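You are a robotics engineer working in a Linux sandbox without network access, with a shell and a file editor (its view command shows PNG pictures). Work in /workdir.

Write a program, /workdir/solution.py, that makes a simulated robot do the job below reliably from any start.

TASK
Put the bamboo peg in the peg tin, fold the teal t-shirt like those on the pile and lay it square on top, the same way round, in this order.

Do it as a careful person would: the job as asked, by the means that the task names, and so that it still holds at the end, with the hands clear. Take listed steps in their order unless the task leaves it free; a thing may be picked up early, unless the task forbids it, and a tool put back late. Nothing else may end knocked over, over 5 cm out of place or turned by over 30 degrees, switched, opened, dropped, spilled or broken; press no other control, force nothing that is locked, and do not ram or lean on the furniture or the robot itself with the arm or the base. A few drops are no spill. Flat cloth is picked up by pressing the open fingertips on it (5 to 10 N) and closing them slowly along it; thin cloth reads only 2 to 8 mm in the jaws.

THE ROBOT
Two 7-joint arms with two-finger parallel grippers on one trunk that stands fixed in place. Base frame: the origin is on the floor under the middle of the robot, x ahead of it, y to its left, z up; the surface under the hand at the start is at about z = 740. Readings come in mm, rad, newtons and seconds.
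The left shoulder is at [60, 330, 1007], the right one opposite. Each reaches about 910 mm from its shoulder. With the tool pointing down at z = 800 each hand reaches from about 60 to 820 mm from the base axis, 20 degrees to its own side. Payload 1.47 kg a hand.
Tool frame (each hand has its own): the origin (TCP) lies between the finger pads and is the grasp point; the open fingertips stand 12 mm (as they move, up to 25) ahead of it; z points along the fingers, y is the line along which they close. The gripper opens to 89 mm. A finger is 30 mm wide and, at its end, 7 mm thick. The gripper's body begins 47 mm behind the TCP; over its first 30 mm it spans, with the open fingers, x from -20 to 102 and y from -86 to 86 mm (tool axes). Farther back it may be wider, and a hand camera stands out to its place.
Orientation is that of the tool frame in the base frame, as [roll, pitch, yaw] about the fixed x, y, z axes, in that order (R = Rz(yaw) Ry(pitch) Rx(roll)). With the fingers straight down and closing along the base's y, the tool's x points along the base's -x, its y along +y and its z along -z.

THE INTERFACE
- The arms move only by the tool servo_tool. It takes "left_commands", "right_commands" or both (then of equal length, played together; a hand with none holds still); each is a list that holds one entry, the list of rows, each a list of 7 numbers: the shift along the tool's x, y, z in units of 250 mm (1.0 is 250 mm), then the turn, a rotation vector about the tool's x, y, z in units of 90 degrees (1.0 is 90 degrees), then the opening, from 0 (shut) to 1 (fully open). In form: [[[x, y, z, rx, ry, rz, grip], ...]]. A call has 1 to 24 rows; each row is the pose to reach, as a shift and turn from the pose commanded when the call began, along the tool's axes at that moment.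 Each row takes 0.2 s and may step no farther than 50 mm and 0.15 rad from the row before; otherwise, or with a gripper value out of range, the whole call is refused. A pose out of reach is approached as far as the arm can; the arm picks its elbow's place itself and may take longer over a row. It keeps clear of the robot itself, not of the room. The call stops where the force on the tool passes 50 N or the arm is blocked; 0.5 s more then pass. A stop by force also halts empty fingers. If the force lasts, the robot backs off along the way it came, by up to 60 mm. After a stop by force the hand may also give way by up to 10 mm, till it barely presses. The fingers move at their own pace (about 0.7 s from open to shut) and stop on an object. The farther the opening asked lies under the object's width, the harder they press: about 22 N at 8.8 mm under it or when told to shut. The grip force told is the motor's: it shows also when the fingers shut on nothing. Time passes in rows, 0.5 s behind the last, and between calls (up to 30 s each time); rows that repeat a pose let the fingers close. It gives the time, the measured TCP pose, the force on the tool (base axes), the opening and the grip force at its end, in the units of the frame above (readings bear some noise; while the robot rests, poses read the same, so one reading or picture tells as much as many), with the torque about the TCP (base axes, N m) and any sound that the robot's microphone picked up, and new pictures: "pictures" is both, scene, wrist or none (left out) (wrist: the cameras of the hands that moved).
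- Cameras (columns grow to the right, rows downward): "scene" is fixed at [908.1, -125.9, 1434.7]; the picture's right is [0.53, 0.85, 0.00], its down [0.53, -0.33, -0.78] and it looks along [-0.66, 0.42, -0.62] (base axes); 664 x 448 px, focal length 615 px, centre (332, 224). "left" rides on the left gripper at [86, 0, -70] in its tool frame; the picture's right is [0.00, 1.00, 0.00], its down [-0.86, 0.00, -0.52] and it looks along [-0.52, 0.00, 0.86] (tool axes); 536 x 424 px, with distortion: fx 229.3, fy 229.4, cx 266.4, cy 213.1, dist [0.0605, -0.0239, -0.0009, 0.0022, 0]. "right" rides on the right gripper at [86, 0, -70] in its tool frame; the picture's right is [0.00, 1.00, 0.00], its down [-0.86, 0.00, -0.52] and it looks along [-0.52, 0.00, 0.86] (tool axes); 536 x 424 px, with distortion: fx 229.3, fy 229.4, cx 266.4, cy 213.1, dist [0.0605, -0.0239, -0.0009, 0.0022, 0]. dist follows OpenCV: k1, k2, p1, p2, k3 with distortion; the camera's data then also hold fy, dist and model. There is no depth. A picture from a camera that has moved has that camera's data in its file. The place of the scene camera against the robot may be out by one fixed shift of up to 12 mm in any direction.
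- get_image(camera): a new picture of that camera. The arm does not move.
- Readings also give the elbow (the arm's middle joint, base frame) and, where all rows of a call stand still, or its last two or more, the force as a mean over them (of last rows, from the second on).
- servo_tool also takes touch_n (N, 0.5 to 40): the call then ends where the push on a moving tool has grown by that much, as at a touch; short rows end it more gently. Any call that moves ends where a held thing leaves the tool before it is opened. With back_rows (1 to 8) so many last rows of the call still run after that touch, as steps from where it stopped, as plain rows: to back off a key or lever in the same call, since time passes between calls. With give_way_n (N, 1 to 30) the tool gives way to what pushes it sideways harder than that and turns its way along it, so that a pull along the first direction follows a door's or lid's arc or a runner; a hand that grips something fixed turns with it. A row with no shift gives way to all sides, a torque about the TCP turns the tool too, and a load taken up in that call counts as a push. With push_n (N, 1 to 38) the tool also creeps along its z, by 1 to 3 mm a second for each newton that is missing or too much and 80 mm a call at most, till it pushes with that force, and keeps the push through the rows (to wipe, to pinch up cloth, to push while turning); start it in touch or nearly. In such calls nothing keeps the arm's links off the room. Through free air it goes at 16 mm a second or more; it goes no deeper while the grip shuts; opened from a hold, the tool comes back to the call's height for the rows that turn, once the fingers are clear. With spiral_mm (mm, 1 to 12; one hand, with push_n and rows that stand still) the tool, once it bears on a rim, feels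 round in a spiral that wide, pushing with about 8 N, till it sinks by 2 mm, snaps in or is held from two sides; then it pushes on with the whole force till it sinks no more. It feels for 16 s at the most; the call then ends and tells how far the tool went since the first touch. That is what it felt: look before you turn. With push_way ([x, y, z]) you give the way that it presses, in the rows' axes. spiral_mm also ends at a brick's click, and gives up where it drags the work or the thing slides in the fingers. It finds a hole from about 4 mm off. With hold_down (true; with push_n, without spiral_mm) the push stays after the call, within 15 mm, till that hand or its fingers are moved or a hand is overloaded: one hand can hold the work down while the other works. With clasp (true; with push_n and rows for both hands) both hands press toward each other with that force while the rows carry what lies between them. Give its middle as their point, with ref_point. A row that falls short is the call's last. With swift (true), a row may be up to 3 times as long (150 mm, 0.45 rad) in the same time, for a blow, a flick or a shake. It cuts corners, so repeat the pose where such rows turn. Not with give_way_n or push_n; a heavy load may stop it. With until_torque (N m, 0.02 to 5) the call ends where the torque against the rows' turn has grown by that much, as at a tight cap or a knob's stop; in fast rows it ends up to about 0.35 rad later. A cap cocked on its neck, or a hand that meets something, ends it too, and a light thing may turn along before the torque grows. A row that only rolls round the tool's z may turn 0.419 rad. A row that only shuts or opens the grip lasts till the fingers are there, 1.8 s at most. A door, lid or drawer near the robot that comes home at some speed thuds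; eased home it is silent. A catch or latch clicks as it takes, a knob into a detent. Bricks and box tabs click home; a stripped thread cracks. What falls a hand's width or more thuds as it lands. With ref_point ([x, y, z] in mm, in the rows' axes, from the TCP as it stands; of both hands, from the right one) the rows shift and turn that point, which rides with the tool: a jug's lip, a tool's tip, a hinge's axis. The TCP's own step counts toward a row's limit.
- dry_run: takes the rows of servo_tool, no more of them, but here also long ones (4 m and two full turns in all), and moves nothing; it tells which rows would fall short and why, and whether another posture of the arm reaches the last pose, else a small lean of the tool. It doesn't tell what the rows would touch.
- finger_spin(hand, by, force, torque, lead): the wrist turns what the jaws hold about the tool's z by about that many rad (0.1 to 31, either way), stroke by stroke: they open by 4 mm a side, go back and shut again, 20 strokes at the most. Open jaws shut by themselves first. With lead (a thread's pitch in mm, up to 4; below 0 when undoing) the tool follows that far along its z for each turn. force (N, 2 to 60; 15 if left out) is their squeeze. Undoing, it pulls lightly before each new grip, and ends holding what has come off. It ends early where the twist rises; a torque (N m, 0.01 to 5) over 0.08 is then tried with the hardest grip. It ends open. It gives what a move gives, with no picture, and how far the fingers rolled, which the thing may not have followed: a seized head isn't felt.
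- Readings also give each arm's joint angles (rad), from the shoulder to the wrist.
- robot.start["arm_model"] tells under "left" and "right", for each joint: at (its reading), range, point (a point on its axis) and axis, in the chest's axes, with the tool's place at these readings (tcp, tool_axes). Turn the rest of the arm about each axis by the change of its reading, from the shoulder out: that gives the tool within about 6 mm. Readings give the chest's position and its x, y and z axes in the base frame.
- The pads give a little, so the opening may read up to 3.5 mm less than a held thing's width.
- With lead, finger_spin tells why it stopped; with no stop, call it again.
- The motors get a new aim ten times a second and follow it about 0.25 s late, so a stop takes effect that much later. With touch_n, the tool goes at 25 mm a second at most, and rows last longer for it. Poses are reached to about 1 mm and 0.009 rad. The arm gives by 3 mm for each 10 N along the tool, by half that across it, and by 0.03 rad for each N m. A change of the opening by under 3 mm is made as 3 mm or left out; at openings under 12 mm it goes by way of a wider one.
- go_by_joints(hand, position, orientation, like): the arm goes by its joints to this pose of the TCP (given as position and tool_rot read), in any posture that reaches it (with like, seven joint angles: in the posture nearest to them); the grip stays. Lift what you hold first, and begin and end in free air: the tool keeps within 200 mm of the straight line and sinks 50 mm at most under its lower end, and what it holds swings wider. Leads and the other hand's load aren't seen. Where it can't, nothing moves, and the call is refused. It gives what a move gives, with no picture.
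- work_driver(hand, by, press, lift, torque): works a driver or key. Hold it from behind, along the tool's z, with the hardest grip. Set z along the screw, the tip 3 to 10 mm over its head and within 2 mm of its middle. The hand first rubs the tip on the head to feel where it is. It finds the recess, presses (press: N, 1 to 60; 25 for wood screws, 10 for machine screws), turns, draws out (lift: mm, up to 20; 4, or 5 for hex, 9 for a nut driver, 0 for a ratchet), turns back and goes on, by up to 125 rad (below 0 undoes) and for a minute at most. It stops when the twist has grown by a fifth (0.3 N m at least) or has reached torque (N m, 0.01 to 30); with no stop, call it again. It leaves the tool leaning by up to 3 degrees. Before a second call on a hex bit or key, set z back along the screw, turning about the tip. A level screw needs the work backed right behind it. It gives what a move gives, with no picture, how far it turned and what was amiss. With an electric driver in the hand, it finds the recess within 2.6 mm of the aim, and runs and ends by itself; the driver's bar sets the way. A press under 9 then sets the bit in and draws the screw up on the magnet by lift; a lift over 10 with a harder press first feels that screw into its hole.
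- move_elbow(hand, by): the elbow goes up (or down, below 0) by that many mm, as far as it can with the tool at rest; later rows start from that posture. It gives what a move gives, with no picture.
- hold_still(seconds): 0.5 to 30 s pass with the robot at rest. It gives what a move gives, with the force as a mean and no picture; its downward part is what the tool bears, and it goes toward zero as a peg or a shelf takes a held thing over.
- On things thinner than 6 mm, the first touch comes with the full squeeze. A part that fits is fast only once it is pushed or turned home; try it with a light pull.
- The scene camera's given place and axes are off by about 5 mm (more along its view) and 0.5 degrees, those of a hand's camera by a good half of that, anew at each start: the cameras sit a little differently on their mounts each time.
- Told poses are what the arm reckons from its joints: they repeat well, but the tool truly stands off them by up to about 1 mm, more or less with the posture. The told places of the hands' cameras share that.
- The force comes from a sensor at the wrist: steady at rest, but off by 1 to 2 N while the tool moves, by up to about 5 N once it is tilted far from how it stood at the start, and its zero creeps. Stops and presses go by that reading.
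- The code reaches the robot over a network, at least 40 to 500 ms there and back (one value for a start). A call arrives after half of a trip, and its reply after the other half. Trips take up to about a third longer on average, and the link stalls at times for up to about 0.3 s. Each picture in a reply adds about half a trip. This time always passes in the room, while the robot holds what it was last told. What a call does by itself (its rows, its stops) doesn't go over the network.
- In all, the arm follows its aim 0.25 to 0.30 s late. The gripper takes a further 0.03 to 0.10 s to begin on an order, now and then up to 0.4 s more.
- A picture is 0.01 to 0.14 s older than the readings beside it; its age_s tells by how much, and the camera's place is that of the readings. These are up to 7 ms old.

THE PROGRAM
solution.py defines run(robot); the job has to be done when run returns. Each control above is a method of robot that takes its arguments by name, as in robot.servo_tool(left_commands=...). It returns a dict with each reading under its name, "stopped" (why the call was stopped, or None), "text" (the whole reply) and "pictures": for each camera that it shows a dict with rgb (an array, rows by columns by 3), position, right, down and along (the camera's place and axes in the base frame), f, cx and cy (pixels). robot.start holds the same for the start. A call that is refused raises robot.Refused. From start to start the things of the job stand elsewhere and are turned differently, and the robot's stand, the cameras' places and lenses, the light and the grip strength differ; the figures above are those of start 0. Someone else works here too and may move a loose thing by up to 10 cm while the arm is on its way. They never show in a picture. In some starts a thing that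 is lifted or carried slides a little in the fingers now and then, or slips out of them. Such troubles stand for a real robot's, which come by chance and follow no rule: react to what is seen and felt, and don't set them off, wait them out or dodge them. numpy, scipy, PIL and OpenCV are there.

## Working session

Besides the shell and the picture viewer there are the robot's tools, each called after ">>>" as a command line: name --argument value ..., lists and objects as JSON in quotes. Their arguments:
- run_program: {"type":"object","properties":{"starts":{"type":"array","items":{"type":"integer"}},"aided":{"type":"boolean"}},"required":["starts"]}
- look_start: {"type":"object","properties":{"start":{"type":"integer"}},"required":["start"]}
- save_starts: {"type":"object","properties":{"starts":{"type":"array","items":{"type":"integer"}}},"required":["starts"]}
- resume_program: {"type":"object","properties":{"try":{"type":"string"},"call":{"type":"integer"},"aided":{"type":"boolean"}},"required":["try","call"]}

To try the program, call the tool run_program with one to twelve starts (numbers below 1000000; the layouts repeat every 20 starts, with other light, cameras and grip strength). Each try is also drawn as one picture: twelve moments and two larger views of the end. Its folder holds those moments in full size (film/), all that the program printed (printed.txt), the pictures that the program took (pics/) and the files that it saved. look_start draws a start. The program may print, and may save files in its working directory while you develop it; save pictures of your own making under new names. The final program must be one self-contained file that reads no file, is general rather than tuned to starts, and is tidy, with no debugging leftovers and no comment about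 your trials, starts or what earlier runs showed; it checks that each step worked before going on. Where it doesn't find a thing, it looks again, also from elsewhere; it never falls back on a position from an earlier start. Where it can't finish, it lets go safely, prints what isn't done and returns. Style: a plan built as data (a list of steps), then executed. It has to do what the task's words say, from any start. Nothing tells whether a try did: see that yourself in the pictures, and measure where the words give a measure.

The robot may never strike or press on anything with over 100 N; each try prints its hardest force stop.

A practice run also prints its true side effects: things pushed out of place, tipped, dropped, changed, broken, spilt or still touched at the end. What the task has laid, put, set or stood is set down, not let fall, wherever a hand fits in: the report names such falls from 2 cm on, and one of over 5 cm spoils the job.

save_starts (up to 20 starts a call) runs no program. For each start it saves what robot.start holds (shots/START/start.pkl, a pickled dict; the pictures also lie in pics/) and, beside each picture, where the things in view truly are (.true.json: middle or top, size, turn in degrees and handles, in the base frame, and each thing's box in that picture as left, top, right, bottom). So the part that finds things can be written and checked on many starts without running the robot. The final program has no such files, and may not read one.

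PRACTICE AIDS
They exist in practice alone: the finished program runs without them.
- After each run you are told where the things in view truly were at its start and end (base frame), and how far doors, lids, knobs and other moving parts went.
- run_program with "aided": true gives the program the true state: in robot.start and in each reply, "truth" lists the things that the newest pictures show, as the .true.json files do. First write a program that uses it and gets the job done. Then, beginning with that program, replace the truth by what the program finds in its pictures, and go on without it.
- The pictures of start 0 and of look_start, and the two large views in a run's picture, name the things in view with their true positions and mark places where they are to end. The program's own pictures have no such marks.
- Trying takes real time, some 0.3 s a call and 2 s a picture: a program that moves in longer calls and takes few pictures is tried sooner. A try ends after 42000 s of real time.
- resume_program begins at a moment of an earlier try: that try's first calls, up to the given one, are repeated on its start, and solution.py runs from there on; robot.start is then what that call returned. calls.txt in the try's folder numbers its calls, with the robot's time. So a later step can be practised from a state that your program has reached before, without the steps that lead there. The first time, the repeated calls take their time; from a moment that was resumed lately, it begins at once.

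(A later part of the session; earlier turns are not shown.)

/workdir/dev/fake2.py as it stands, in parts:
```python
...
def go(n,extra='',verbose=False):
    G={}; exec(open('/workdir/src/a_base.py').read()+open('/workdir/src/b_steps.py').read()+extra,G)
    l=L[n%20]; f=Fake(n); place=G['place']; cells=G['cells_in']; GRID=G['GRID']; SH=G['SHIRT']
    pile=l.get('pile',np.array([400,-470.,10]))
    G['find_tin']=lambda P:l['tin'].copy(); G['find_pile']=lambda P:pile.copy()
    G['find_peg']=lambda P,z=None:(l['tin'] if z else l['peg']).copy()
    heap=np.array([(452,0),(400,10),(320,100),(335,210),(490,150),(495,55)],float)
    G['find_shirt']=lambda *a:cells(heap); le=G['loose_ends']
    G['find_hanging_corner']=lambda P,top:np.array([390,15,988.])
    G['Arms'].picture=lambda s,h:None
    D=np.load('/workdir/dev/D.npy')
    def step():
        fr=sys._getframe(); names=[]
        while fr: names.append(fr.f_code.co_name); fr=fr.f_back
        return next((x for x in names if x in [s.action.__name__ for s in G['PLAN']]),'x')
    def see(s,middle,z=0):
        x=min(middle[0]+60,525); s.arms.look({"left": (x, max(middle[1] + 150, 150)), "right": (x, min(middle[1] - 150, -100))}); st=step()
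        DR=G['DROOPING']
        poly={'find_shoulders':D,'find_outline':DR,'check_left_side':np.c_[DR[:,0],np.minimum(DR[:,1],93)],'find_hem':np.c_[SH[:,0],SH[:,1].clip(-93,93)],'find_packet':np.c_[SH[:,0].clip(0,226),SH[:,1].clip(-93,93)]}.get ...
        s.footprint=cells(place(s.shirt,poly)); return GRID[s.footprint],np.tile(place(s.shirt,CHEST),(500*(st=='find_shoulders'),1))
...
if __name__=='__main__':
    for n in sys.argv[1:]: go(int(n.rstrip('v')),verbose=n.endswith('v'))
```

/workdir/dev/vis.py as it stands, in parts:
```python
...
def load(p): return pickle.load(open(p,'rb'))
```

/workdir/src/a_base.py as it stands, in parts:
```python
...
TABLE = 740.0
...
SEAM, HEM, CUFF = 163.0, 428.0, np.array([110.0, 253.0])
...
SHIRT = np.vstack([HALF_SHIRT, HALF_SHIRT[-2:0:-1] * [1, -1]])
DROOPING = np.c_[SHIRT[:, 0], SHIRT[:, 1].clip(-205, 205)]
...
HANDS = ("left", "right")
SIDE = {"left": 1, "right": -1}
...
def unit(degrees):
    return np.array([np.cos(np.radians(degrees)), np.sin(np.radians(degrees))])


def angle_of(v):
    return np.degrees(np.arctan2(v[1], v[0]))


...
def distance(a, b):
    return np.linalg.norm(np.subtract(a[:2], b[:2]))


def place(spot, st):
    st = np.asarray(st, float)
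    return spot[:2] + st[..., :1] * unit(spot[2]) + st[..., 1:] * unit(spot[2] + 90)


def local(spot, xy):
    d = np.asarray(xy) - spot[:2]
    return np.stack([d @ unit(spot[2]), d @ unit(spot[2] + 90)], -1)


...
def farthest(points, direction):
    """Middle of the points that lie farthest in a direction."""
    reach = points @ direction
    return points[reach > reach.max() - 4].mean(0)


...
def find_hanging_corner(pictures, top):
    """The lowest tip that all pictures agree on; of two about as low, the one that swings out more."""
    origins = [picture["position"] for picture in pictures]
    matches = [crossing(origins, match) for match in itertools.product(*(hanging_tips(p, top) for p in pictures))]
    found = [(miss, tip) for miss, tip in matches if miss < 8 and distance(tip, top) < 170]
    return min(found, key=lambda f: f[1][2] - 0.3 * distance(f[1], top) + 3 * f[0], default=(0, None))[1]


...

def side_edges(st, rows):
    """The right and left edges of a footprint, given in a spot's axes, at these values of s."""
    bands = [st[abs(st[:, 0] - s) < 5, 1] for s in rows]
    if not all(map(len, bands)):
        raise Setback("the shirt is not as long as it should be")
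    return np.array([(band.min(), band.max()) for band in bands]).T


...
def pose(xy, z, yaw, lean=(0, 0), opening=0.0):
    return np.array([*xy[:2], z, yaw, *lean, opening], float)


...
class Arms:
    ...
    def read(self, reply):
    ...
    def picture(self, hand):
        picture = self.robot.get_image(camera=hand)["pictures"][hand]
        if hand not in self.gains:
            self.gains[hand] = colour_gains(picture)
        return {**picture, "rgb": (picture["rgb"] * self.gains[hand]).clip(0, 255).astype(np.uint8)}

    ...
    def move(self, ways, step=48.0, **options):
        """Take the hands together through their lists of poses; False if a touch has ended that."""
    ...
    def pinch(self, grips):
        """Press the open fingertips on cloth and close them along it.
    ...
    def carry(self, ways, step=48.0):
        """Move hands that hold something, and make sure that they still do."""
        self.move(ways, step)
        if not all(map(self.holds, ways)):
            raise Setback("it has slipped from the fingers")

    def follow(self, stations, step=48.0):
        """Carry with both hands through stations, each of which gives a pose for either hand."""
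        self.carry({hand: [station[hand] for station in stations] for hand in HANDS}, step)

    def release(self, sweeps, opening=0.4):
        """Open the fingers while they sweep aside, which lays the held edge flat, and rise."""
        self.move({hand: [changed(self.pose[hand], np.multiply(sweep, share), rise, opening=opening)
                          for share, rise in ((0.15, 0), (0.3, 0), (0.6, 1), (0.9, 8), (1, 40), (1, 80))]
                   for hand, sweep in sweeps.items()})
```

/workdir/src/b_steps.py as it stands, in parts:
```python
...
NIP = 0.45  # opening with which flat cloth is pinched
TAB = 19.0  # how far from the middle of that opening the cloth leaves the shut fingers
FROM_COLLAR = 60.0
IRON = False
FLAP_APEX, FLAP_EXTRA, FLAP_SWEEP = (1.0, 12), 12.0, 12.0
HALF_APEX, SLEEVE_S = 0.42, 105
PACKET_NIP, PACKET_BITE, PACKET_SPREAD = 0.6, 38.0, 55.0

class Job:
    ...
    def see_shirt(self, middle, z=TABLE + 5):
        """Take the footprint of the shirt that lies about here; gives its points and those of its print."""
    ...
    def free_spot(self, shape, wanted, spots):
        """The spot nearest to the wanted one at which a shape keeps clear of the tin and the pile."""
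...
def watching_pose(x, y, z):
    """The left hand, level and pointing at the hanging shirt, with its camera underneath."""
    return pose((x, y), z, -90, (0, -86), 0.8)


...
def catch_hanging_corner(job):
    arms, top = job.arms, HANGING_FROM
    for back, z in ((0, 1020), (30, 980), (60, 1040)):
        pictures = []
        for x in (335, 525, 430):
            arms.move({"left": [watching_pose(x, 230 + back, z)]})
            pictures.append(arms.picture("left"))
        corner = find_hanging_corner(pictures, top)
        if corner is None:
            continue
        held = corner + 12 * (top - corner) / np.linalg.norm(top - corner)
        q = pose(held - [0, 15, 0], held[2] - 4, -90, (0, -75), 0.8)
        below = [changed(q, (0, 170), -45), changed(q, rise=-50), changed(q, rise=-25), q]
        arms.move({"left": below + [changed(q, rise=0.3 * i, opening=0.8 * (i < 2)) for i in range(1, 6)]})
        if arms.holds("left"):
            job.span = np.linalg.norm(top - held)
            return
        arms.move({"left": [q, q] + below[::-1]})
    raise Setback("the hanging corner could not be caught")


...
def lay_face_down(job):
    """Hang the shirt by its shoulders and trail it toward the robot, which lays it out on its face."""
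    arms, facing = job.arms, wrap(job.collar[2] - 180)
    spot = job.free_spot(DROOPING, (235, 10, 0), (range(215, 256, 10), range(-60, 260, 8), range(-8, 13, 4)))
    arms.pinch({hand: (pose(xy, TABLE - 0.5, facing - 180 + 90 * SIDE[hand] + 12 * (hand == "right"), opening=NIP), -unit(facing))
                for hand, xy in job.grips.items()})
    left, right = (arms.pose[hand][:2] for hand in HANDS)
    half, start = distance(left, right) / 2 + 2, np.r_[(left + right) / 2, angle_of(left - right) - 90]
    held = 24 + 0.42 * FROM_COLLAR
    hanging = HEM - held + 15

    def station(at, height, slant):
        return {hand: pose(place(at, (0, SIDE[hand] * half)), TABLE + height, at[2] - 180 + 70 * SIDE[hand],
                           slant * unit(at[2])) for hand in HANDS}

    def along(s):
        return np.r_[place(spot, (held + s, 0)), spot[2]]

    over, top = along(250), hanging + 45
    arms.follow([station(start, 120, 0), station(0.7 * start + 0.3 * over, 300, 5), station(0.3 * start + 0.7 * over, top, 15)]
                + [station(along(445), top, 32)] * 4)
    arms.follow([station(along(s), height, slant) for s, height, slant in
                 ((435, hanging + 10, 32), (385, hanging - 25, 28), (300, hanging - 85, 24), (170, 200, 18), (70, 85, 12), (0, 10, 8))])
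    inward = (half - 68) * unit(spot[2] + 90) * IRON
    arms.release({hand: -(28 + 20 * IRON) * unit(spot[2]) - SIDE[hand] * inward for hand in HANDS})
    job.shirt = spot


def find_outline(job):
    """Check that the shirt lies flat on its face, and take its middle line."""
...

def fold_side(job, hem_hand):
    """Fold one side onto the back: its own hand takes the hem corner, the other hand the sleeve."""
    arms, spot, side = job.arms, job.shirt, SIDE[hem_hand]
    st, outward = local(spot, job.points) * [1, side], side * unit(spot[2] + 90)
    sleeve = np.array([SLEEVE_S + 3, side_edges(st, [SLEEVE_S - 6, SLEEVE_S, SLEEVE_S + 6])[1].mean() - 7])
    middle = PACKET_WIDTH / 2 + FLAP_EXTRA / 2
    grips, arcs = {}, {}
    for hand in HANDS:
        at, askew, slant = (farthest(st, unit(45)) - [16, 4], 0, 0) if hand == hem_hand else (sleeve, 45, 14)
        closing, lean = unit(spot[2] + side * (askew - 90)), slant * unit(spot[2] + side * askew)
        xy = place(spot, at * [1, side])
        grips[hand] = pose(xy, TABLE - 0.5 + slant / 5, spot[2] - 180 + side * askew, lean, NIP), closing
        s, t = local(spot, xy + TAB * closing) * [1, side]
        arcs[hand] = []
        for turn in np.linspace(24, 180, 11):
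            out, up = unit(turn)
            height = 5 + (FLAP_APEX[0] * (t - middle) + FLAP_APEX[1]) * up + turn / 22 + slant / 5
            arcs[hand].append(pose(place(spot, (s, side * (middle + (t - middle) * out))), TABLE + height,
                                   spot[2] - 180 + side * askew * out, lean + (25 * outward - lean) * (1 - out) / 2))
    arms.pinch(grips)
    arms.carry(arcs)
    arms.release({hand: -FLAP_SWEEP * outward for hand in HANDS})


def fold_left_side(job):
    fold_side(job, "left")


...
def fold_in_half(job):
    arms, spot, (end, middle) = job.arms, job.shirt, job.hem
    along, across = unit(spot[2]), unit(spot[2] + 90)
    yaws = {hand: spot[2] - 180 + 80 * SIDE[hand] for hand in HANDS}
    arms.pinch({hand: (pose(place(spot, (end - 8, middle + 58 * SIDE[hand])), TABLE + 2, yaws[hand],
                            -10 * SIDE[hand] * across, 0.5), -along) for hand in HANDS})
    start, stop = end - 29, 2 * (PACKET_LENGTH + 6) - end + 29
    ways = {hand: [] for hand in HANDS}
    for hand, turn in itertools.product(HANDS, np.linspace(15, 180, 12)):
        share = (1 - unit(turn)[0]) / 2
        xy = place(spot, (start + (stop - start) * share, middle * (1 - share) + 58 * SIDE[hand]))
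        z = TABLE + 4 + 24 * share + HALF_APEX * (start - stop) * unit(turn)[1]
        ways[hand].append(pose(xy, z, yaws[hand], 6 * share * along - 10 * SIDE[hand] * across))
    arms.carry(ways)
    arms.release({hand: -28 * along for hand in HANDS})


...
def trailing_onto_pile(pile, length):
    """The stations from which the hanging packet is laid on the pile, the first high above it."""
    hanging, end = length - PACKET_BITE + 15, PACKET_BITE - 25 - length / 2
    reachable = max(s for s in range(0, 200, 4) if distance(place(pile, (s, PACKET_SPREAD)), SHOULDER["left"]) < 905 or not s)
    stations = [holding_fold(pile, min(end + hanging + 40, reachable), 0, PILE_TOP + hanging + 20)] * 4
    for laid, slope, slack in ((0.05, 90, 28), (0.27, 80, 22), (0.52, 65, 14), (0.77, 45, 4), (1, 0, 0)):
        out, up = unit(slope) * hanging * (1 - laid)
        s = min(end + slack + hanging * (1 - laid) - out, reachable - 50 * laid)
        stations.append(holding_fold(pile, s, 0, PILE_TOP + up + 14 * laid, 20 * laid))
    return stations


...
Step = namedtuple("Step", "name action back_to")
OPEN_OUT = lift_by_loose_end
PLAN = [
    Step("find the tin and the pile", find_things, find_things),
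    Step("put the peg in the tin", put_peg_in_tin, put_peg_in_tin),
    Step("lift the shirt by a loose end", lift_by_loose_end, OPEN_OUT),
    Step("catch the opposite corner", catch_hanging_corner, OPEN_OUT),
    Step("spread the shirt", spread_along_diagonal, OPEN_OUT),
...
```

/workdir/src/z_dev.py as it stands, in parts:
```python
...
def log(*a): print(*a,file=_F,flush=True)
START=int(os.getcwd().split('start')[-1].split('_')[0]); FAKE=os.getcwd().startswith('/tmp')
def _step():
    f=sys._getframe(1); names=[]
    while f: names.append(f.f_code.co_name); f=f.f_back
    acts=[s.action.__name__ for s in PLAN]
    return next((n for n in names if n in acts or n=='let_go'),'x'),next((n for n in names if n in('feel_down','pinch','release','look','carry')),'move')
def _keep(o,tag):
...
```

View /workdir/v/a.jpg

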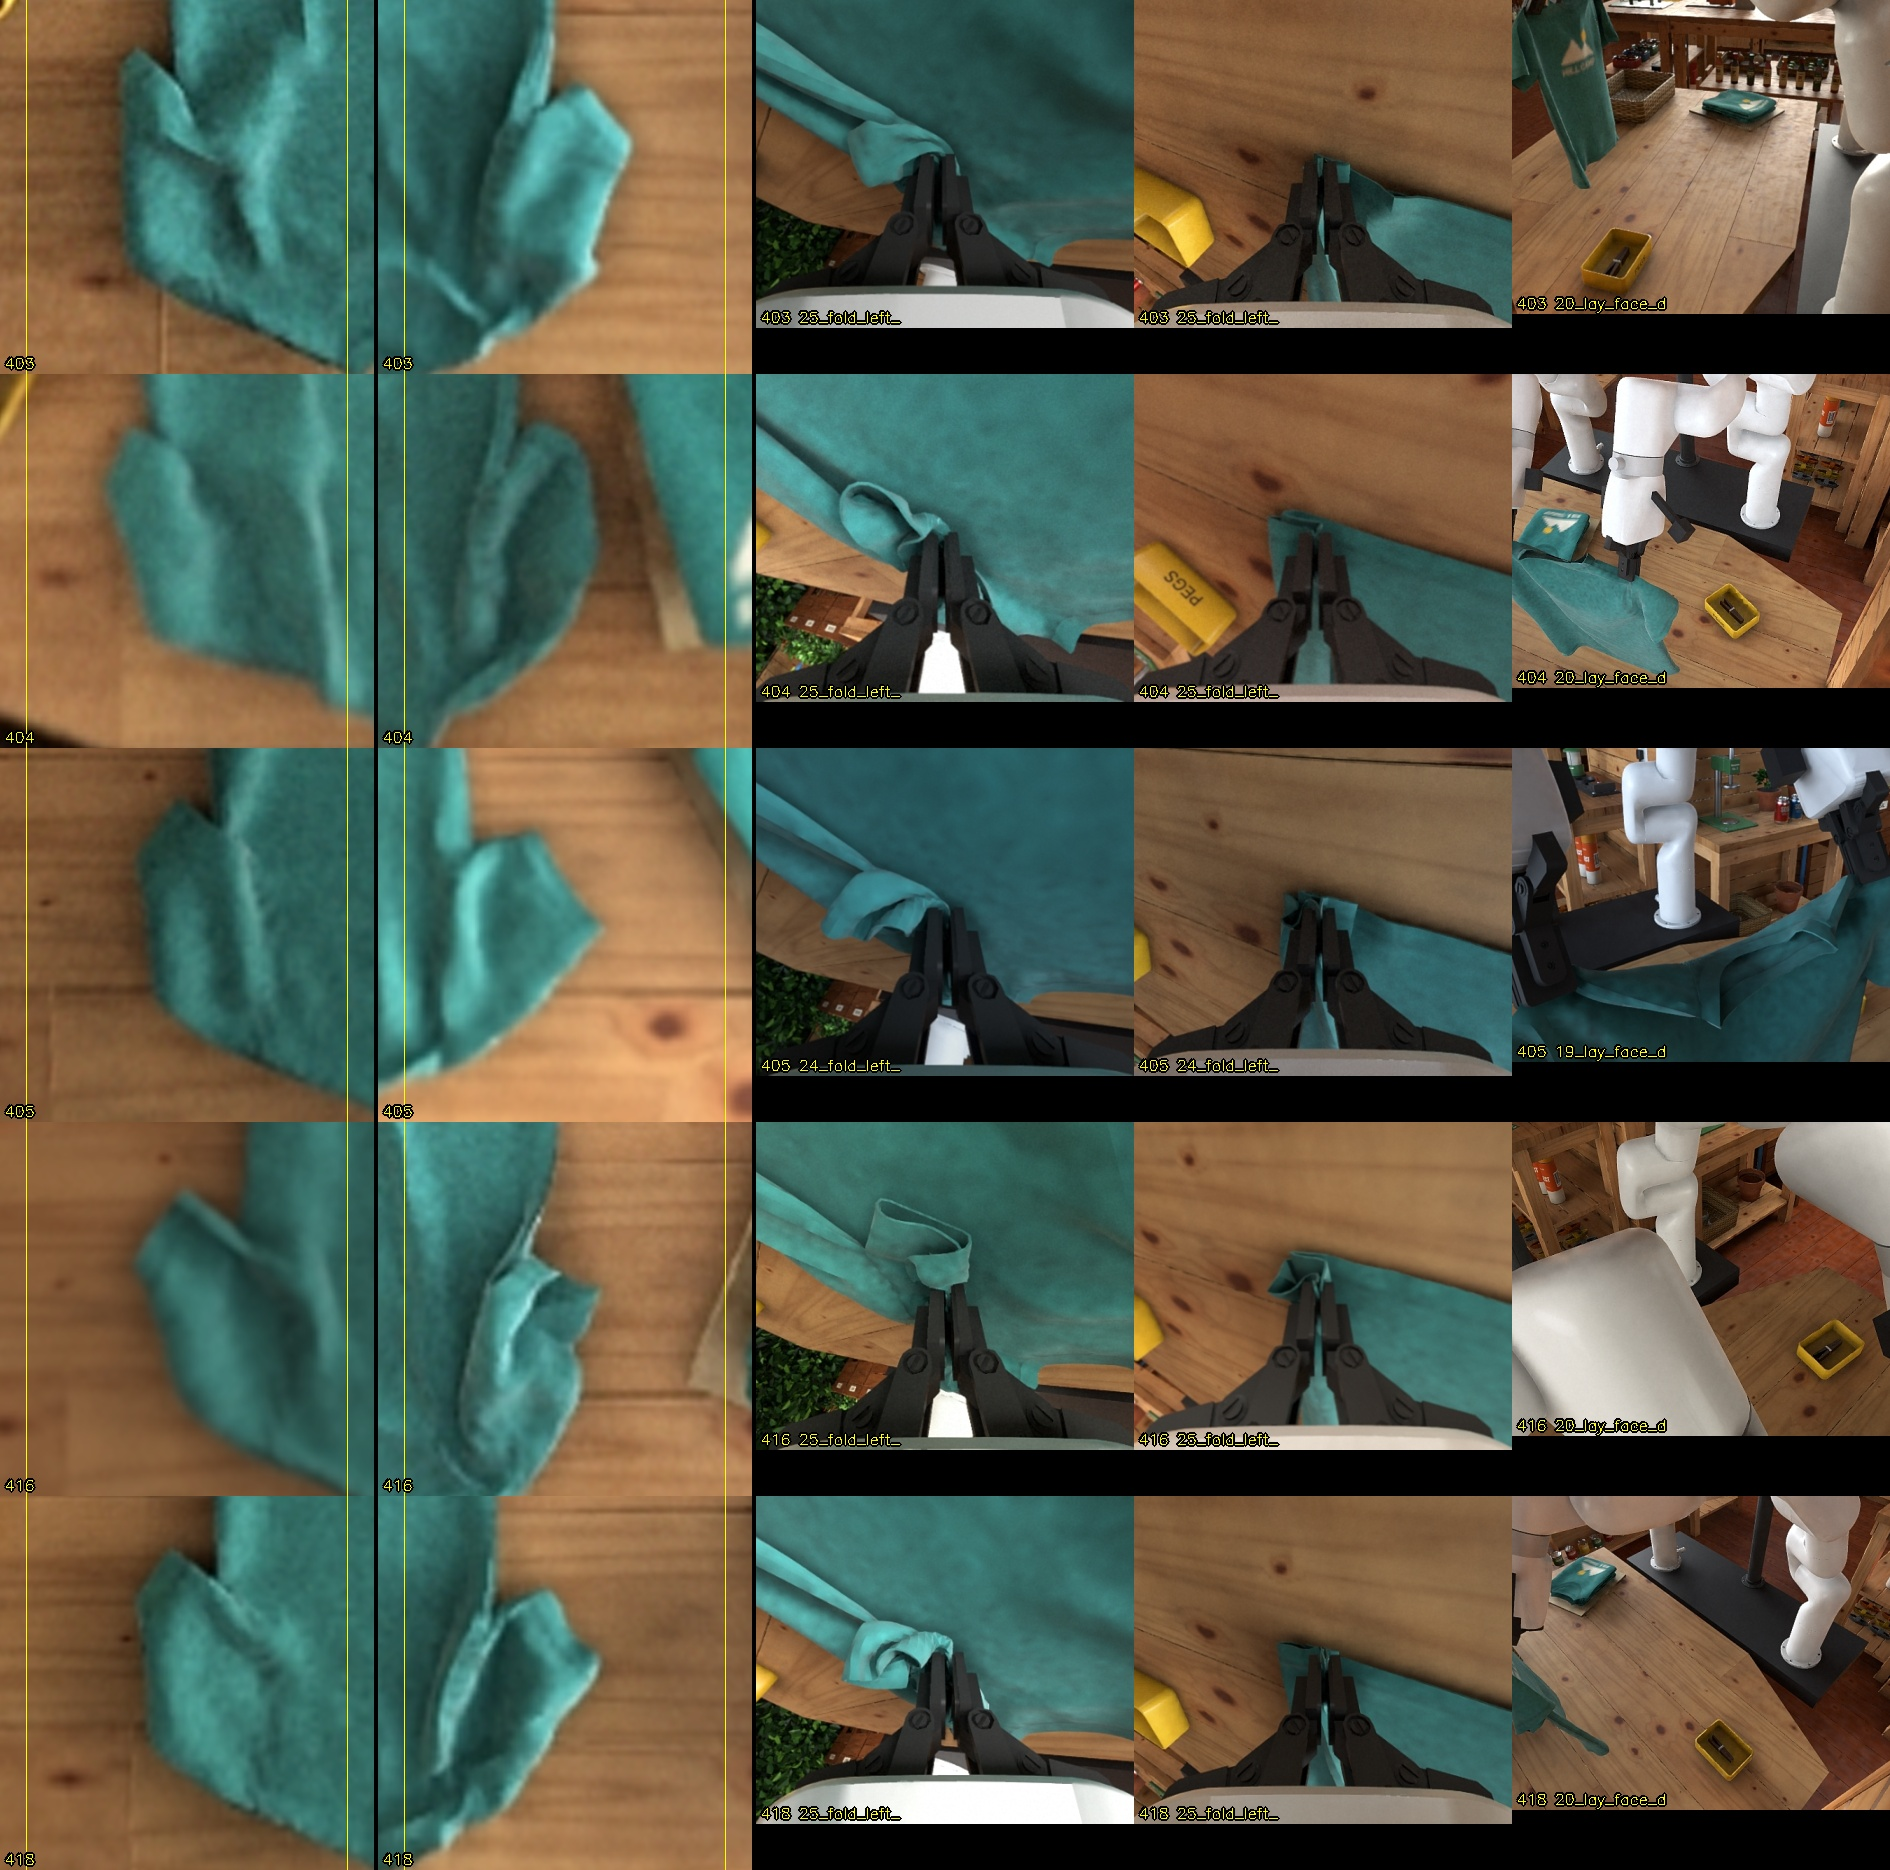

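```bash
cd /workdir; cp src/a_base.py src/a_base_015.bak; cp src/b_steps.py src/b_steps_015.bak; python3 - <<'EOF'
import re
a=open('src/a_base.py').read()
a=a.replace('''    """The lowest tip that all pictures agree on; of two about as low, the one that swings out more."""''','''    """The lowest tip that all pictures agree on; of two about as low, the one nearer to the robot."""''')
a=a.replace("if miss < 8 and distance(tip, top) < 170]","if miss < 9 and distance(tip, top) < 140]")
a=a.replace("key=lambda f: f[1][2] - 0.3 * distance(f[1], top) + 3 * f[0]","key=lambda f: f[1] @ [0.3, 0, 1] + 2 * f[0]")
a=a.replace('''def side_edges(st, rows):''','''def find_cuff(st):
    """Where to pinch the cuff of the sleeve on the left of these points, and how far that sleeve droops."""
    tip = farthest(st[st[:, 0] < 215], unit(88))
    droop = np.clip(90 - angle_of(tip - (56, 150)), 25, 50)
    return tip - 10 * unit(90 - droop) + 8 * unit(-droop), droop


def side_edges(st, rows):''')
open('src/a_base.py','w').write(a)
b=open('src/b_steps.py').read()
b=b.replace('''FROM_COLLAR = 60.0
IRON = False
FLAP_APEX, FLAP_EXTRA, FLAP_SWEEP = (1.0, 12), 12.0, 12.0
HALF_APEX, SLEEVE_S = 0.42, 105
''','''FROM_COLLAR = 86.0
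GATHER, LAY_YAW, LAY_SHAPE = 0, 70, DROOPING
FOLD_LINE = (99.0, 82.0)  # its distance from the middle line at the collar and at the hem
CUFF_HELD = np.array([106.0, 220.0])
FLAP = {1: (20, 14), -1: (20, 14)}
HALF_APEX = 0.45
''')
b=b.replace('''        for x in (335, 525, 430):
            arms.move({"left": [watching_pose(x, 230 + back, z)]})''','''        for x, up in ((335, 0), (525, 0), (430, 50)):
            arms.move({"left": [watching_pose(x, 230 + back, z + up)]})''')
b=b.replace("job.free_spot(DROOPING, (235","job.free_spot(LAY_SHAPE, (235")
b=b.replace("at[2] - 180 + 70 * SIDE[hand],","at[2] - 180 + LAY_YAW * SIDE[hand],")
b=b.replace('''    inward = (half - 68) * unit(spot[2] + 90) * IRON
    arms.release({hand: -(28 + 20 * IRON) * unit(spot[2]) - SIDE[hand] * inward for hand in HANDS})
''','''    if GATHER:
        half -= GATHER
        arms.follow([station(along(0), 20, 8)], 20)
    inward = (half - 68) * unit(spot[2] + 90)
    arms.release({hand: -48 * unit(spot[2]) - SIDE[hand] * inward for hand in HANDS})
''')
i=b.index('def fold_side(job'); j=b.index('def fold_left_side')
b=b[:i]+'''def free_sleeves(job):
    """Draw the shoulders up and in, so that a tucked sleeve unrolls."""
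    arms, spot = job.arms, job.shirt
    grips, ways = {}, {}
    for hand, side in SIDE.items():
        st, inward = local(spot, job.points) * [1, side], -side * unit(spot[2] + 90)
        xy = place(spot, (st[abs(st[:, 1] - 150) < 4, 0].min() + 14, side * 150))
        grips[hand] = pose(xy, TABLE - 0.5, spot[2] - 180, opening=NIP), inward
        ways[hand] = [pose(xy + (TAB + way) * inward, TABLE + z, spot[2] - 180) for way, z in ((0, 70), (15, 50), (25, 22))]
    arms.pinch(grips)
    arms.carry(ways, 20)
    arms.release({hand: (0, 0) for hand in HANDS}, 0.3)


def find_sleeves(job):
    job.points, _ = job.see_shirt(place(job.shirt, (215, 0)))


def draw_out_sleeves(job):
    arms, spot = job.arms, job.shirt
    grips, ways = {}, {}
    for hand, side in SIDE.items():
        at, droop = find_cuff(local(spot, job.points) * [1, side])
        grips[hand] = (pose(place(spot, at * [1, side]), TABLE - 0.5, spot[2] - 180 - side * droop, opening=NIP),
                       -unit(spot[2] + side * (90 - droop)))
        ways[hand] = [pose(place(spot, (CUFF_HELD + [0, t]) * [1, side]), TABLE + z, spot[2] - 180 - side * 28)
                      for t, z in ((-20, 30), (0, 20), (4, 9))]
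    arms.pinch(grips)
    arms.carry(ways, 20)
    arms.release({hand: 24 * unit(spot[2] + side * 62) for hand, side in SIDE.items()})


def find_outline_again(job):
    find_outline(job)


def fold_side(job, hem_hand):
    """Fold one side onto the back: its own hand takes the hem corner, the other hand the cuff."""
    arms, spot, side = job.arms, job.shirt, SIDE[hem_hand]
    st, outward = local(spot, job.points) * [1, side], side * unit(spot[2] + 90)
    sweep, last = FLAP[side]
    grips, arcs = {}, {}
    for hand in HANDS:
        if hand == hem_hand:
            at, droop = farthest(st, unit(45)) - [16, 4], 0
            (s, t), askew, loft, slant = at - [0, TAB], 0, 1.2, 20
        else:
            at, droop = find_cuff(st)
            (s, t), askew, loft, slant = CUFF_HELD, 28, 0.88, 42
        grips[hand] = (pose(place(spot, at * [1, side]), TABLE - 0.5, spot[2] - 180 - side * droop, opening=NIP),
                       -unit(spot[2] + side * (90 - droop)))
        middle = np.interp(s, (0, HEM), FOLD_LINE) + 4
        arcs[hand] = []
        for turn in np.linspace(24, 180, 11):
            out, up = unit(turn)
            height = 5 + loft * (t - middle) * up + (last - 5 + slant / 6) * turn / 180
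            lean = slant * (min(turn / 80, 1) if askew else (1 - out) / 2)
            arcs[hand].append(pose(place(spot, (s, side * (middle + (t - middle) * out))), TABLE + height,
                                   spot[2] - 180 - side * askew * out, lean * outward))
    arms.pinch(grips)
    arms.carry(arcs)
    arms.release({hand: -(sweep if hand == hem_hand else 32) * outward for hand in HANDS}, 0.3)


'''+b[j:]
b=b.replace("middle + 58 * SIDE[hand]","middle + 55 * SIDE[hand]").replace("middle * (1 - share) + 58 * SIDE[hand]","middle * (1 - share) + 55 * SIDE[hand]")
b=b.replace("PACKET_BITE - 25 - length / 2","PACKET_BITE - 18 - length / 2")
open('src/b_steps.py','w').write(b)
EOF
cat > src/v016.py <<'EOF'
GIVE_UP_AFTER=34
VAR={ # untuck, pull, yaw, (left sweep,height),(right sweep,height)
500:('N',0,70,(20,14),(12,14)),504:('N',0,90,(28,20),(20,14)),
505:('N',1,55,(20,14),(28,20)),509:('N',1,90,(12,14),(20,20)),
510:('H',1,70,(20,20),(12,14)),516:('H',1,90,(28,20),(20,14)),517:('H',1,70,(20,14),(28,14)),
511:('P',0,70,(20,14),(20,20)),519:('P',0,70,(28,14),(20,14)),503:('P',0,55,(12,14),(28,20)),
518:('P',1,70,(20,20),(20,14)),513:('P',1,90,(20,14),(28,20))}
_U,_P,LAY_YAW,FLAP[1],FLAP[-1]=VAR.get(START,VAR[518]); log(VAR.get(START))
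GATHER=55*(_U=='H'); LAY_SHAPE=SHIRT if _P else DROOPING
_i=[s.action for s in PLAN].index(find_outline)+1
PLAN[_i:_i]=[Step(f.__name__,f,OPEN_OUT) for f in ([free_sleeves,find_sleeves] if _U=='P' else [])+([draw_out_sleeves,find_outline_again] if _P else [])]
def extra(job):
    p=job.pile; a=job.arms
    a.move({'right':[pose(p[:2]+[0,-60],1150,-180,opening=1)],'left':[pose(place(p,(0,340)),930,-90,(0,-60),1)]}); a.picture('left')
EOF
python3 - <<'EOF'
s=open('/workdir/dev/fake2.py').read()
s=s.replace("'find_outline':DR,","'find_outline':DR,'find_sleeves':DR,'find_outline_again':SH,")
s=s.replace("for n in sys.argv[1:]: go(int(n.rstrip('v')),verbose=n.endswith('v'))","""ex=''
    for n in sys.argv[1:]:
        if n.endswith('.py'): ex=open(n).read(); continue
        go(int(n.rstrip('v')),extra=f'\\nSTART={int(n.rstrip("v"))}\\nlog=lambda *a:None\\n'+ex,verbose=n.endswith('v'))""")
s=s.replace("np.load('/workdir/dev/D.npy')","np.load('/workdir/dev/D.npy')")
s=s.replace("""        return next((x for x in names if x in [s.action.__name__ for s in G['PLAN']]),'x')""","""        return next((x for x in names[::-1] if x in [s.action.__name__ for s in G['PLAN']]),'x')""")
open('/workdir/dev/fake2.py','w').write(s)
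s=open('/workdir/src/z_dev.py').read()
s=s.replace("return next((n for n in names if n in acts or n=='let_go'),'x')","return next((n for n in names[::-1] if n in acts or n=='let_go'),'x')")
open('/workdir/src/z_dev.py','w').write(s)
EOF
python3 dev/fake2.py src/v016.py 500 504 505 509 510 516 517 511 519 503 518 513 2>&1 | cut -c1-200; sed -n 1,200p dev/fake.py | grep -n "close call" -B12 | head -40
```

```text
start 500
   spot [370.  80.   0.] tin 138.0 board 31.0
   spot [235.  12.   0.] tin 183.0 board 47.0
   close call 36 [134, 4, 15, 15] [244.  80. 854.] [244. -56. 854.]
   close call 37 [133, 0, 15, 15] [ 510.  162. 1214.] [ 510. -138. 1214.]
   close call 38 [88, 10, 12, 15] [647. 171. 826.] [395. 205. 826.]
   close call 39 [114, 0, 11, 15] [647. 171. 770.] [395. 205. 770.]
   close call 40 [134, 0, 11, 15] [647. 152. 764.] [380. 192. 764.]
   close call 41 [136, 0, 11, 15] [645.  41. 781.] [343. -26. 779.]
   close call 44 [91, 11, 15, 11] [ 397. -179.  826.] [ 649. -145.  826.]
   close call 45 [114, 0, 15, 11] [ 397. -179.  770.] [ 649. -145.  770.]
   close call 46 [133, 0, 15, 11] [ 383. -167.  764.] [ 649. -126.  764.]
   close call 47 [135, 0, 15, 11] [343.  51. 779.] [646. -14. 781.]
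   time 160 calls 64
start 504
   spot [270. 180.  -5.] tin 22.0 board 14.0
   spot [215.  84.   8.] tin 18.0 board -1.0
     32 lay_face_down right [321. -74. 770.] j7 2.87 2.92 j4 2.63 j6 0.43 0.59
     33 lay_face_down right [307. -61. 764.] j7 2.91 2.94 j4 2.63 j6 0.41 0.42
     34 lay_face_down right [ 716.   19. 1184.] j7 2.13 3.05 j4 2.62 j6 0.55 1.52
   close call 36 [109, 4, 15, 17] [222. 148. 854.] [233.  18. 854.]
   close call 37 [109, 0, 15, 17] [ 488.  264. 1215.] [ 488. -100. 1214.]
   close call 38 [110, 11, 11, 15] [599. 299. 826.] [345. 294. 826.]
   close call 39 [139, 0, 11, 15] [599. 299. 770.] [345. 294. 770.]
   close call 44 [80, 11, 15, 11] [403. -82. 826.] [644. -14. 826.]
   close call 45 [99, 0, 15, 11] [403. -82. 770.] [644. -14. 770.]
   close call 46 [114, 0, 15, 11] [387. -72. 764.] [642.   4. 764.]
   close call 47 [115, 0, 15, 11] [319. 136. 781.] [619. 110. 780.]
   close call 53 [131, 11, 23, 23] [273. 148. 792.] [286.  34. 792.]
   close call 54 [126, 3, 23, 23] [246. 144. 872.] [258.  30. 872.]
   close call 55 [129, 0, 23, 23] [ 424.  255. 1215.] [ 424. -100. 1215.]
   time 161 calls 64
start 505
   spot [370.  60.   0.] tin 118.0 board 30.0
   spot [235.  12.   0.] tin 134.0 board 57.0
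   close call 35 [134, 4, 15, 15] [244.  80. 854.] [244. -56. 854.]
   close call 36 [133, 0, 15, 15] [ 510.  162. 1214.] [ 510. -138. 1214.]
   close call 43 [82, 10, 11, 15] [647. 171. 826.] [351. 251. 826.]
   close call 44 [131, 0, 10, 14] [647. 171. 770.] [351. 251. 770.]
   close call 49 [90, 11, 15, 11] [ 400. -179.  826.] [ 649. -145.  826.]
   close call 50 [114, 0, 15, 11] [ 400. -179.  770.] [ 649. -145.  770.]
   close call 51 [131, 0, 15, 12] [ 385. -167.  764.] [ 649. -126.  764.]
   close call 52 [134, 0, 15, 11] [344.  51. 785.] [645. -14. 787.]
   time 172 calls 69
start 509
   spot [370.  70.   0.] tin 127.0 board 27.0
   spot [235.  12.   0.] tin 150.0 board 24.0
   close call 35 [134, 4, 15, 15] [244.  80. 854.] [244. -56. 854.]
   close call 36 [133, 0, 15, 15] [ 510.  162. 1214.] [ 510. -138. 1215.]
   close call 43 [82, 10, 11, 15] [647. 171. 826.] [351. 251. 826.]
   close call 44 [131, 0, 10, 14] [647. 171. 770.] [351. 251. 770.]
   close call 49 [90, 11, 15, 11] [ 400. -179.  826.] [ 649. -145.  826.]
   close call 50 [114, 0, 15, 11] [ 400. -179.  770.] [ 649. -145.  770.]
   close call 51 [131, 0, 15, 12] [ 385. -167.  764.] [ 649. -126.  764.]
   close call 52 [134, 0, 15, 11] [344.  51. 785.] [645. -14. 787.]
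   time 171 calls 69
start 510
   spot [370.  50.   0.] tin 66.0 board 39.0
   spot [235.  12.   0.] tin 85.0 board 47.0
   close call 36 [136, 4, 23, 23] [244.  80. 864.] [244. -56. 864.]
   close call 37 [136, 0, 23, 23] [ 510.  162. 1214.] [ 510. -138. 1214.]
   close call 44 [82, 10, 11, 15] [647. 171. 826.] [351. 251. 826.]
   close call 45 [131, 0, 10, 14] [647. 171. 770.] [351. 251. 770.]
   close call 47 [139, 1, 11, 15] [646.  41. 787.] [344. -27. 785.]
   close call 50 [90, 11, 15, 11] [ 400. -179.  826.] [ 649. -145.  826.]
   close call 51 [114, 0, 15, 11] [ 400. -179.  770.] [ 649. -145.  770.]
   close call 52 [131, 0, 15, 12] [ 385. -167.  764.] [ 649. -126.  764.]
   close call 53 [134, 0, 15, 11] [344.  51. 779.] [645. -14. 781.]
   time 176 calls 70
start 516
   spot [370. 110.   0.] tin 65.0 board 30.0
   spot [235.  68.   0.] tin 73.0 board 25.0
   close call 37 [115, 4, 15, 15] [246. 134. 864.] [244.   0. 864.]
     37 lay_face_down right [244.   0. 864.] j7 2.81 2.91 j4 2.63 j6 0.42 0.69
   close call 38 [120, 0, 15, 15] [ 510.  218. 1214.] [ 510. -100. 1214.]
   close call 45 [89, 10, 11, 15] [647. 227. 826.] [350. 304. 826.]
   close call 48 [138, 1, 11, 15] [647.  96. 786.] [344.  29. 785.]
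   close call 51 [96, 11, 15, 11] [ 400. -123.  826.] [649. -89. 826.]
   close call 52 [116, 0, 15, 11] [ 400. -123.  770.] [649. -89. 770.]
   close call 53 [131, 0, 15, 12] [ 385. -111.  764.] [649. -70. 764.]
   close call 54 [134, 0, 15, 11] [344. 107. 779.] [643.  40. 781.]
   close call 61 [139, 3, 23, 23] [275. 126. 872.] [274.   8. 872.]
   time 176 calls 71
start 517
   spot [370.  50.   0.] tin 56.0 board 28.0
   spot [235.  12.   0.] tin 71.0 board 33.0
   close call 36 [136, 4, 23, 23] [244.  80. 864.] [244. -56. 864.]
   close call 37 [136, 0, 23, 23] [ 510.  162. 1214.] [ 510. -138. 1214.]
   close call 44 [82, 10, 11, 15] [647. 171. 826.] [351. 251. 826.]
   close call 45 [131, 0, 10, 14] [647. 171. 770.] [351. 251. 770.]
   close call 50 [90, 11, 15, 11] [ 400. -179.  826.] [ 649. -145.  826.]
   close call 51 [114, 0, 15, 11] [ 400. -179.  770.] [ 649. -145.  770.]
   close call 52 [131, 0, 15, 12] [ 385. -167.  764.] [ 649. -126.  764.]
   close call 53 [134, 0, 15, 11] [344.  51. 779.] [645. -14. 781.]
   time 174 calls 70
start 511
   spot [330. 250.  -5.] tin 32.0 board 28.0
   spot [215. 172.   0.] tin 37.0 board 24.0
     31 lay_face_down right [381.  -4. 826.] j7 0.46 2.92 j4 2.27 j6 0.69 1.9
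     32 lay_face_down right [381.  -4. 770.] j7 2.86 2.91 j4 2.29 j6 0.54 0.66
   close call 36 [136, 4, 23, 23] [236. 237. 853.] [224. 104. 854.]
   close call 37 [136, 0, 23, 23] [ 490.  322. 1214.] [ 490. -100. 1214.]
   close call 44 [131, 12, 11, 15] [627. 331. 826.] [371. 356. 824.]
   close call 51 [115, 11, 15, 11] [377. -19. 826.] [629.  15. 826.]
   close call 52 [129, 0, 15, 11] [377. -19. 770.] [629.  15. 770.]
   close call 53 [139, 0, 15, 12] [363.  -7. 764.] [629.  34. 764.]
   close call 60 [136, 12, 23, 23] [287. 229. 792.] [280. 114. 792.]
   close call 61 [133, 4, 23, 23] [261. 228. 872.] [252. 114. 872.]
   close call 62 [134, 0, 23, 23] [ 426.  323. 1214.] [ 426. -100. 1214.]
   time 177 calls 71
start 519
   spot [270. 220. -15.] tin 8.0 board 10.0
   spot [255.  60.  12.] tin 12.0 board -23.0
     31 lay_face_down right [275. -40. 826.] j7 0.54 3.05 j4 2.61 j6 0.64 1.83
     32 lay_face_down right [275. -40. 770.] j7 2.91 3.05 j4 2.64 j6 0.47 0.6
   close call 36 [111, 4, 15, 15] [253. 126. 854.] [278.  -5. 854.]
   close call 37 [111, 0, 15, 15] [ 525.  255. 1214.] [ 525. -100. 1214.]
   close call 44 [110, 12, 11, 15] [626. 299. 826.] [373. 280. 826.]
   close call 45 [134, 0, 11, 15] [626. 299. 770.] [373. 280. 770.]
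   close call 50 [62, 11, 15, 12] [447. -95. 826.] [686. -10. 826.]
   close call 51 [77, 0, 15, 12] [447. -95. 770.] [686. -10. 770.]
   close call 52 [89, 0, 15, 12] [431. -86. 764.] [682.   9. 764.]
   close call 53 [91, 1, 15, 11] [352. 120. 779.] [653. 112. 779.]
   close call 60 [138, 3, 23, 23] [279. 125. 872.] [303.  10. 872.]
   close call 68 [132, 10, 23, 23] [ 329. -121.  828.] [ 310. -234.  829.]
   close call 69 [131, 2, 23, 23] [ 308. -116.  908.] [ 289. -229.  909.]
   close call 70 [133, 0, 23, 23] [ 470.  200. 1104.] [ 432. -203. 1104.]
   time 177 calls 70
start 503
   spot [370.  50.   0.] tin 45.0 board 103.0
   spot [235.  12.   0.] tin 42.0 board 140.0
   close call 35 [134, 4, 15, 15] [244.  80. 854.] [244. -56. 854.]
   close call 36 [133, 0, 15, 15] [ 510.  162. 1215.] [ 510. -138. 1215.]
   close call 43 [89, 10, 12, 15] [647. 171. 826.] [395. 205. 826.]
   close call 44 [115, 0, 11, 15] [647. 171. 770.] [395. 205. 770.]
   close call 45 [134, 0, 11, 15] [647. 152. 764.] [380. 192. 764.]
   close call 46 [136, 0, 11, 15] [645.  41. 781.] [343. -26. 779.]
   close call 49 [91, 11, 15, 11] [ 397. -179.  826.] [ 649. -145.  826.]
   close call 50 [114, 0, 15, 11] [ 397. -179.  770.] [ 649. -145.  770.]
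   close call 51 [133, 0, 15, 11] [ 383. -167.  764.] [ 649. -126.  764.]
   close call 52 [135, 0, 15, 11] [343.  51. 785.] [646. -14. 787.]
   time 176 calls 69
start 518
   spot [370.  50.   0.] tin 73.0 board 126.0
   spot [235.  12.   0.] tin 83.0 board 131.0
   close call 35 [134, 4, 15, 15] [244.  80. 854.] [244. -56. 854.]
   close call 36 [133, 0, 15, 15] [ 510.  162. 1214.] [ 510. -138. 1214.]
   close call 49 [82, 10, 11, 15] [647. 171. 826.] [351. 251. 826.]
   close call 50 [131, 0, 10, 14] [647. 171. 770.] [351. 251. 770.]
   close call 52 [139, 1, 11, 15] [646.  41. 787.] [344. -27. 785.]
   close call 55 [90, 11, 15, 11] [ 400. -179.  826.] [ 649. -145.  826.]
   close call 56 [114, 0, 15, 11] [ 400. -179.  770.] [ 649. -145.  770.]
   close call 57 [131, 0, 15, 12] [ 385. -167.  764.] [ 649. -126.  764.]
   close call 58 [134, 0, 15, 11] [344.  51. 779.] [645. -14. 781.]
   time 188 calls 75
start 513
   spot [290.  30.   0.] tin 36.0 board 42.0
   spot [215. -44.   0.] tin 31.0 board 18.0
   close call 35 [117, 4, 15, 15] [224.  24. 854.] [ 227. -109.  854.]
     35 lay_face_down left [224.  24. 854.] j7 2.77 2.93 j4 2.83 j6 0.31 0.65
   close call 36 [117, 0, 15, 15] [ 490.  150. 1214.] [ 490. -194. 1215.]
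   close call 49 [98, 11, 11, 15] [627. 115. 826.] [331. 195. 826.]
   close call 50 [138, 0, 11, 15] [627. 115. 770.] [331. 195. 770.]
   close call 55 [91, 10, 15, 12] [ 380. -235.  826.] [ 629. -201.  826.]
   close call 56 [122, 0, 15, 11] [ 380. -235.  770.] [ 629. -201.  770.]
   close call 57 [139, 0, 15, 12] [ 365. -223.  764.] [ 629. -182.  764.]
   close call 65 [138, 4, 23, 23] [253.  15. 872.] [ 255. -102.  872.]
   time 187 calls 75
35-                if not ok and not warned: print(f'!! call {s.n} row {i+1} {h} unreachable',np.round(p),np.round(q,2),file=sys.stderr); warned=True
36-                s.q[h]=q; s.p[h]=p; s.R[h]=R; s.g[h]=r[6]*88.8; s.track[h].append(q)
37-        s.t+=N*.2+.7; s.clearance()
38-        return s.reply(pictures,stop)
39-    def clearance(s):
40-        T=s.track; n=max(len(T[h]) for h in HANDS); worst=(1e9,)
41-        for i in range(n):
42-            pts={}
43-            for h in HANDS:
44-                q=T[h][min(i,len(T[h])-1)] if T[h] else s.q[h]; p,R,P,A=s.K[h].fk(q); sh=np.array([60,330*(1 if h=='left' else -1),1007.]); wr=p-211*R[:,2]
45-                ch=[sh,P[3],wr,p-80*R[:,2]]; pts[h]=np.vstack([np.linspace(a,b,8) for a,b in zip(ch,ch[1:])])
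46-            D=np.linalg.norm(pts['left'][:,None]-pts['right'][None],axis=2); worst=min(worst,(round(D.min()),i,*np.unravel_index(D.argmin(),D.shape)))
47:        if worst[0]<140: print('   close call',s.n,[int(x) for x in worst],np.round(s.p['left']),np.round(s.p['right']),file=sys.stderr)
```

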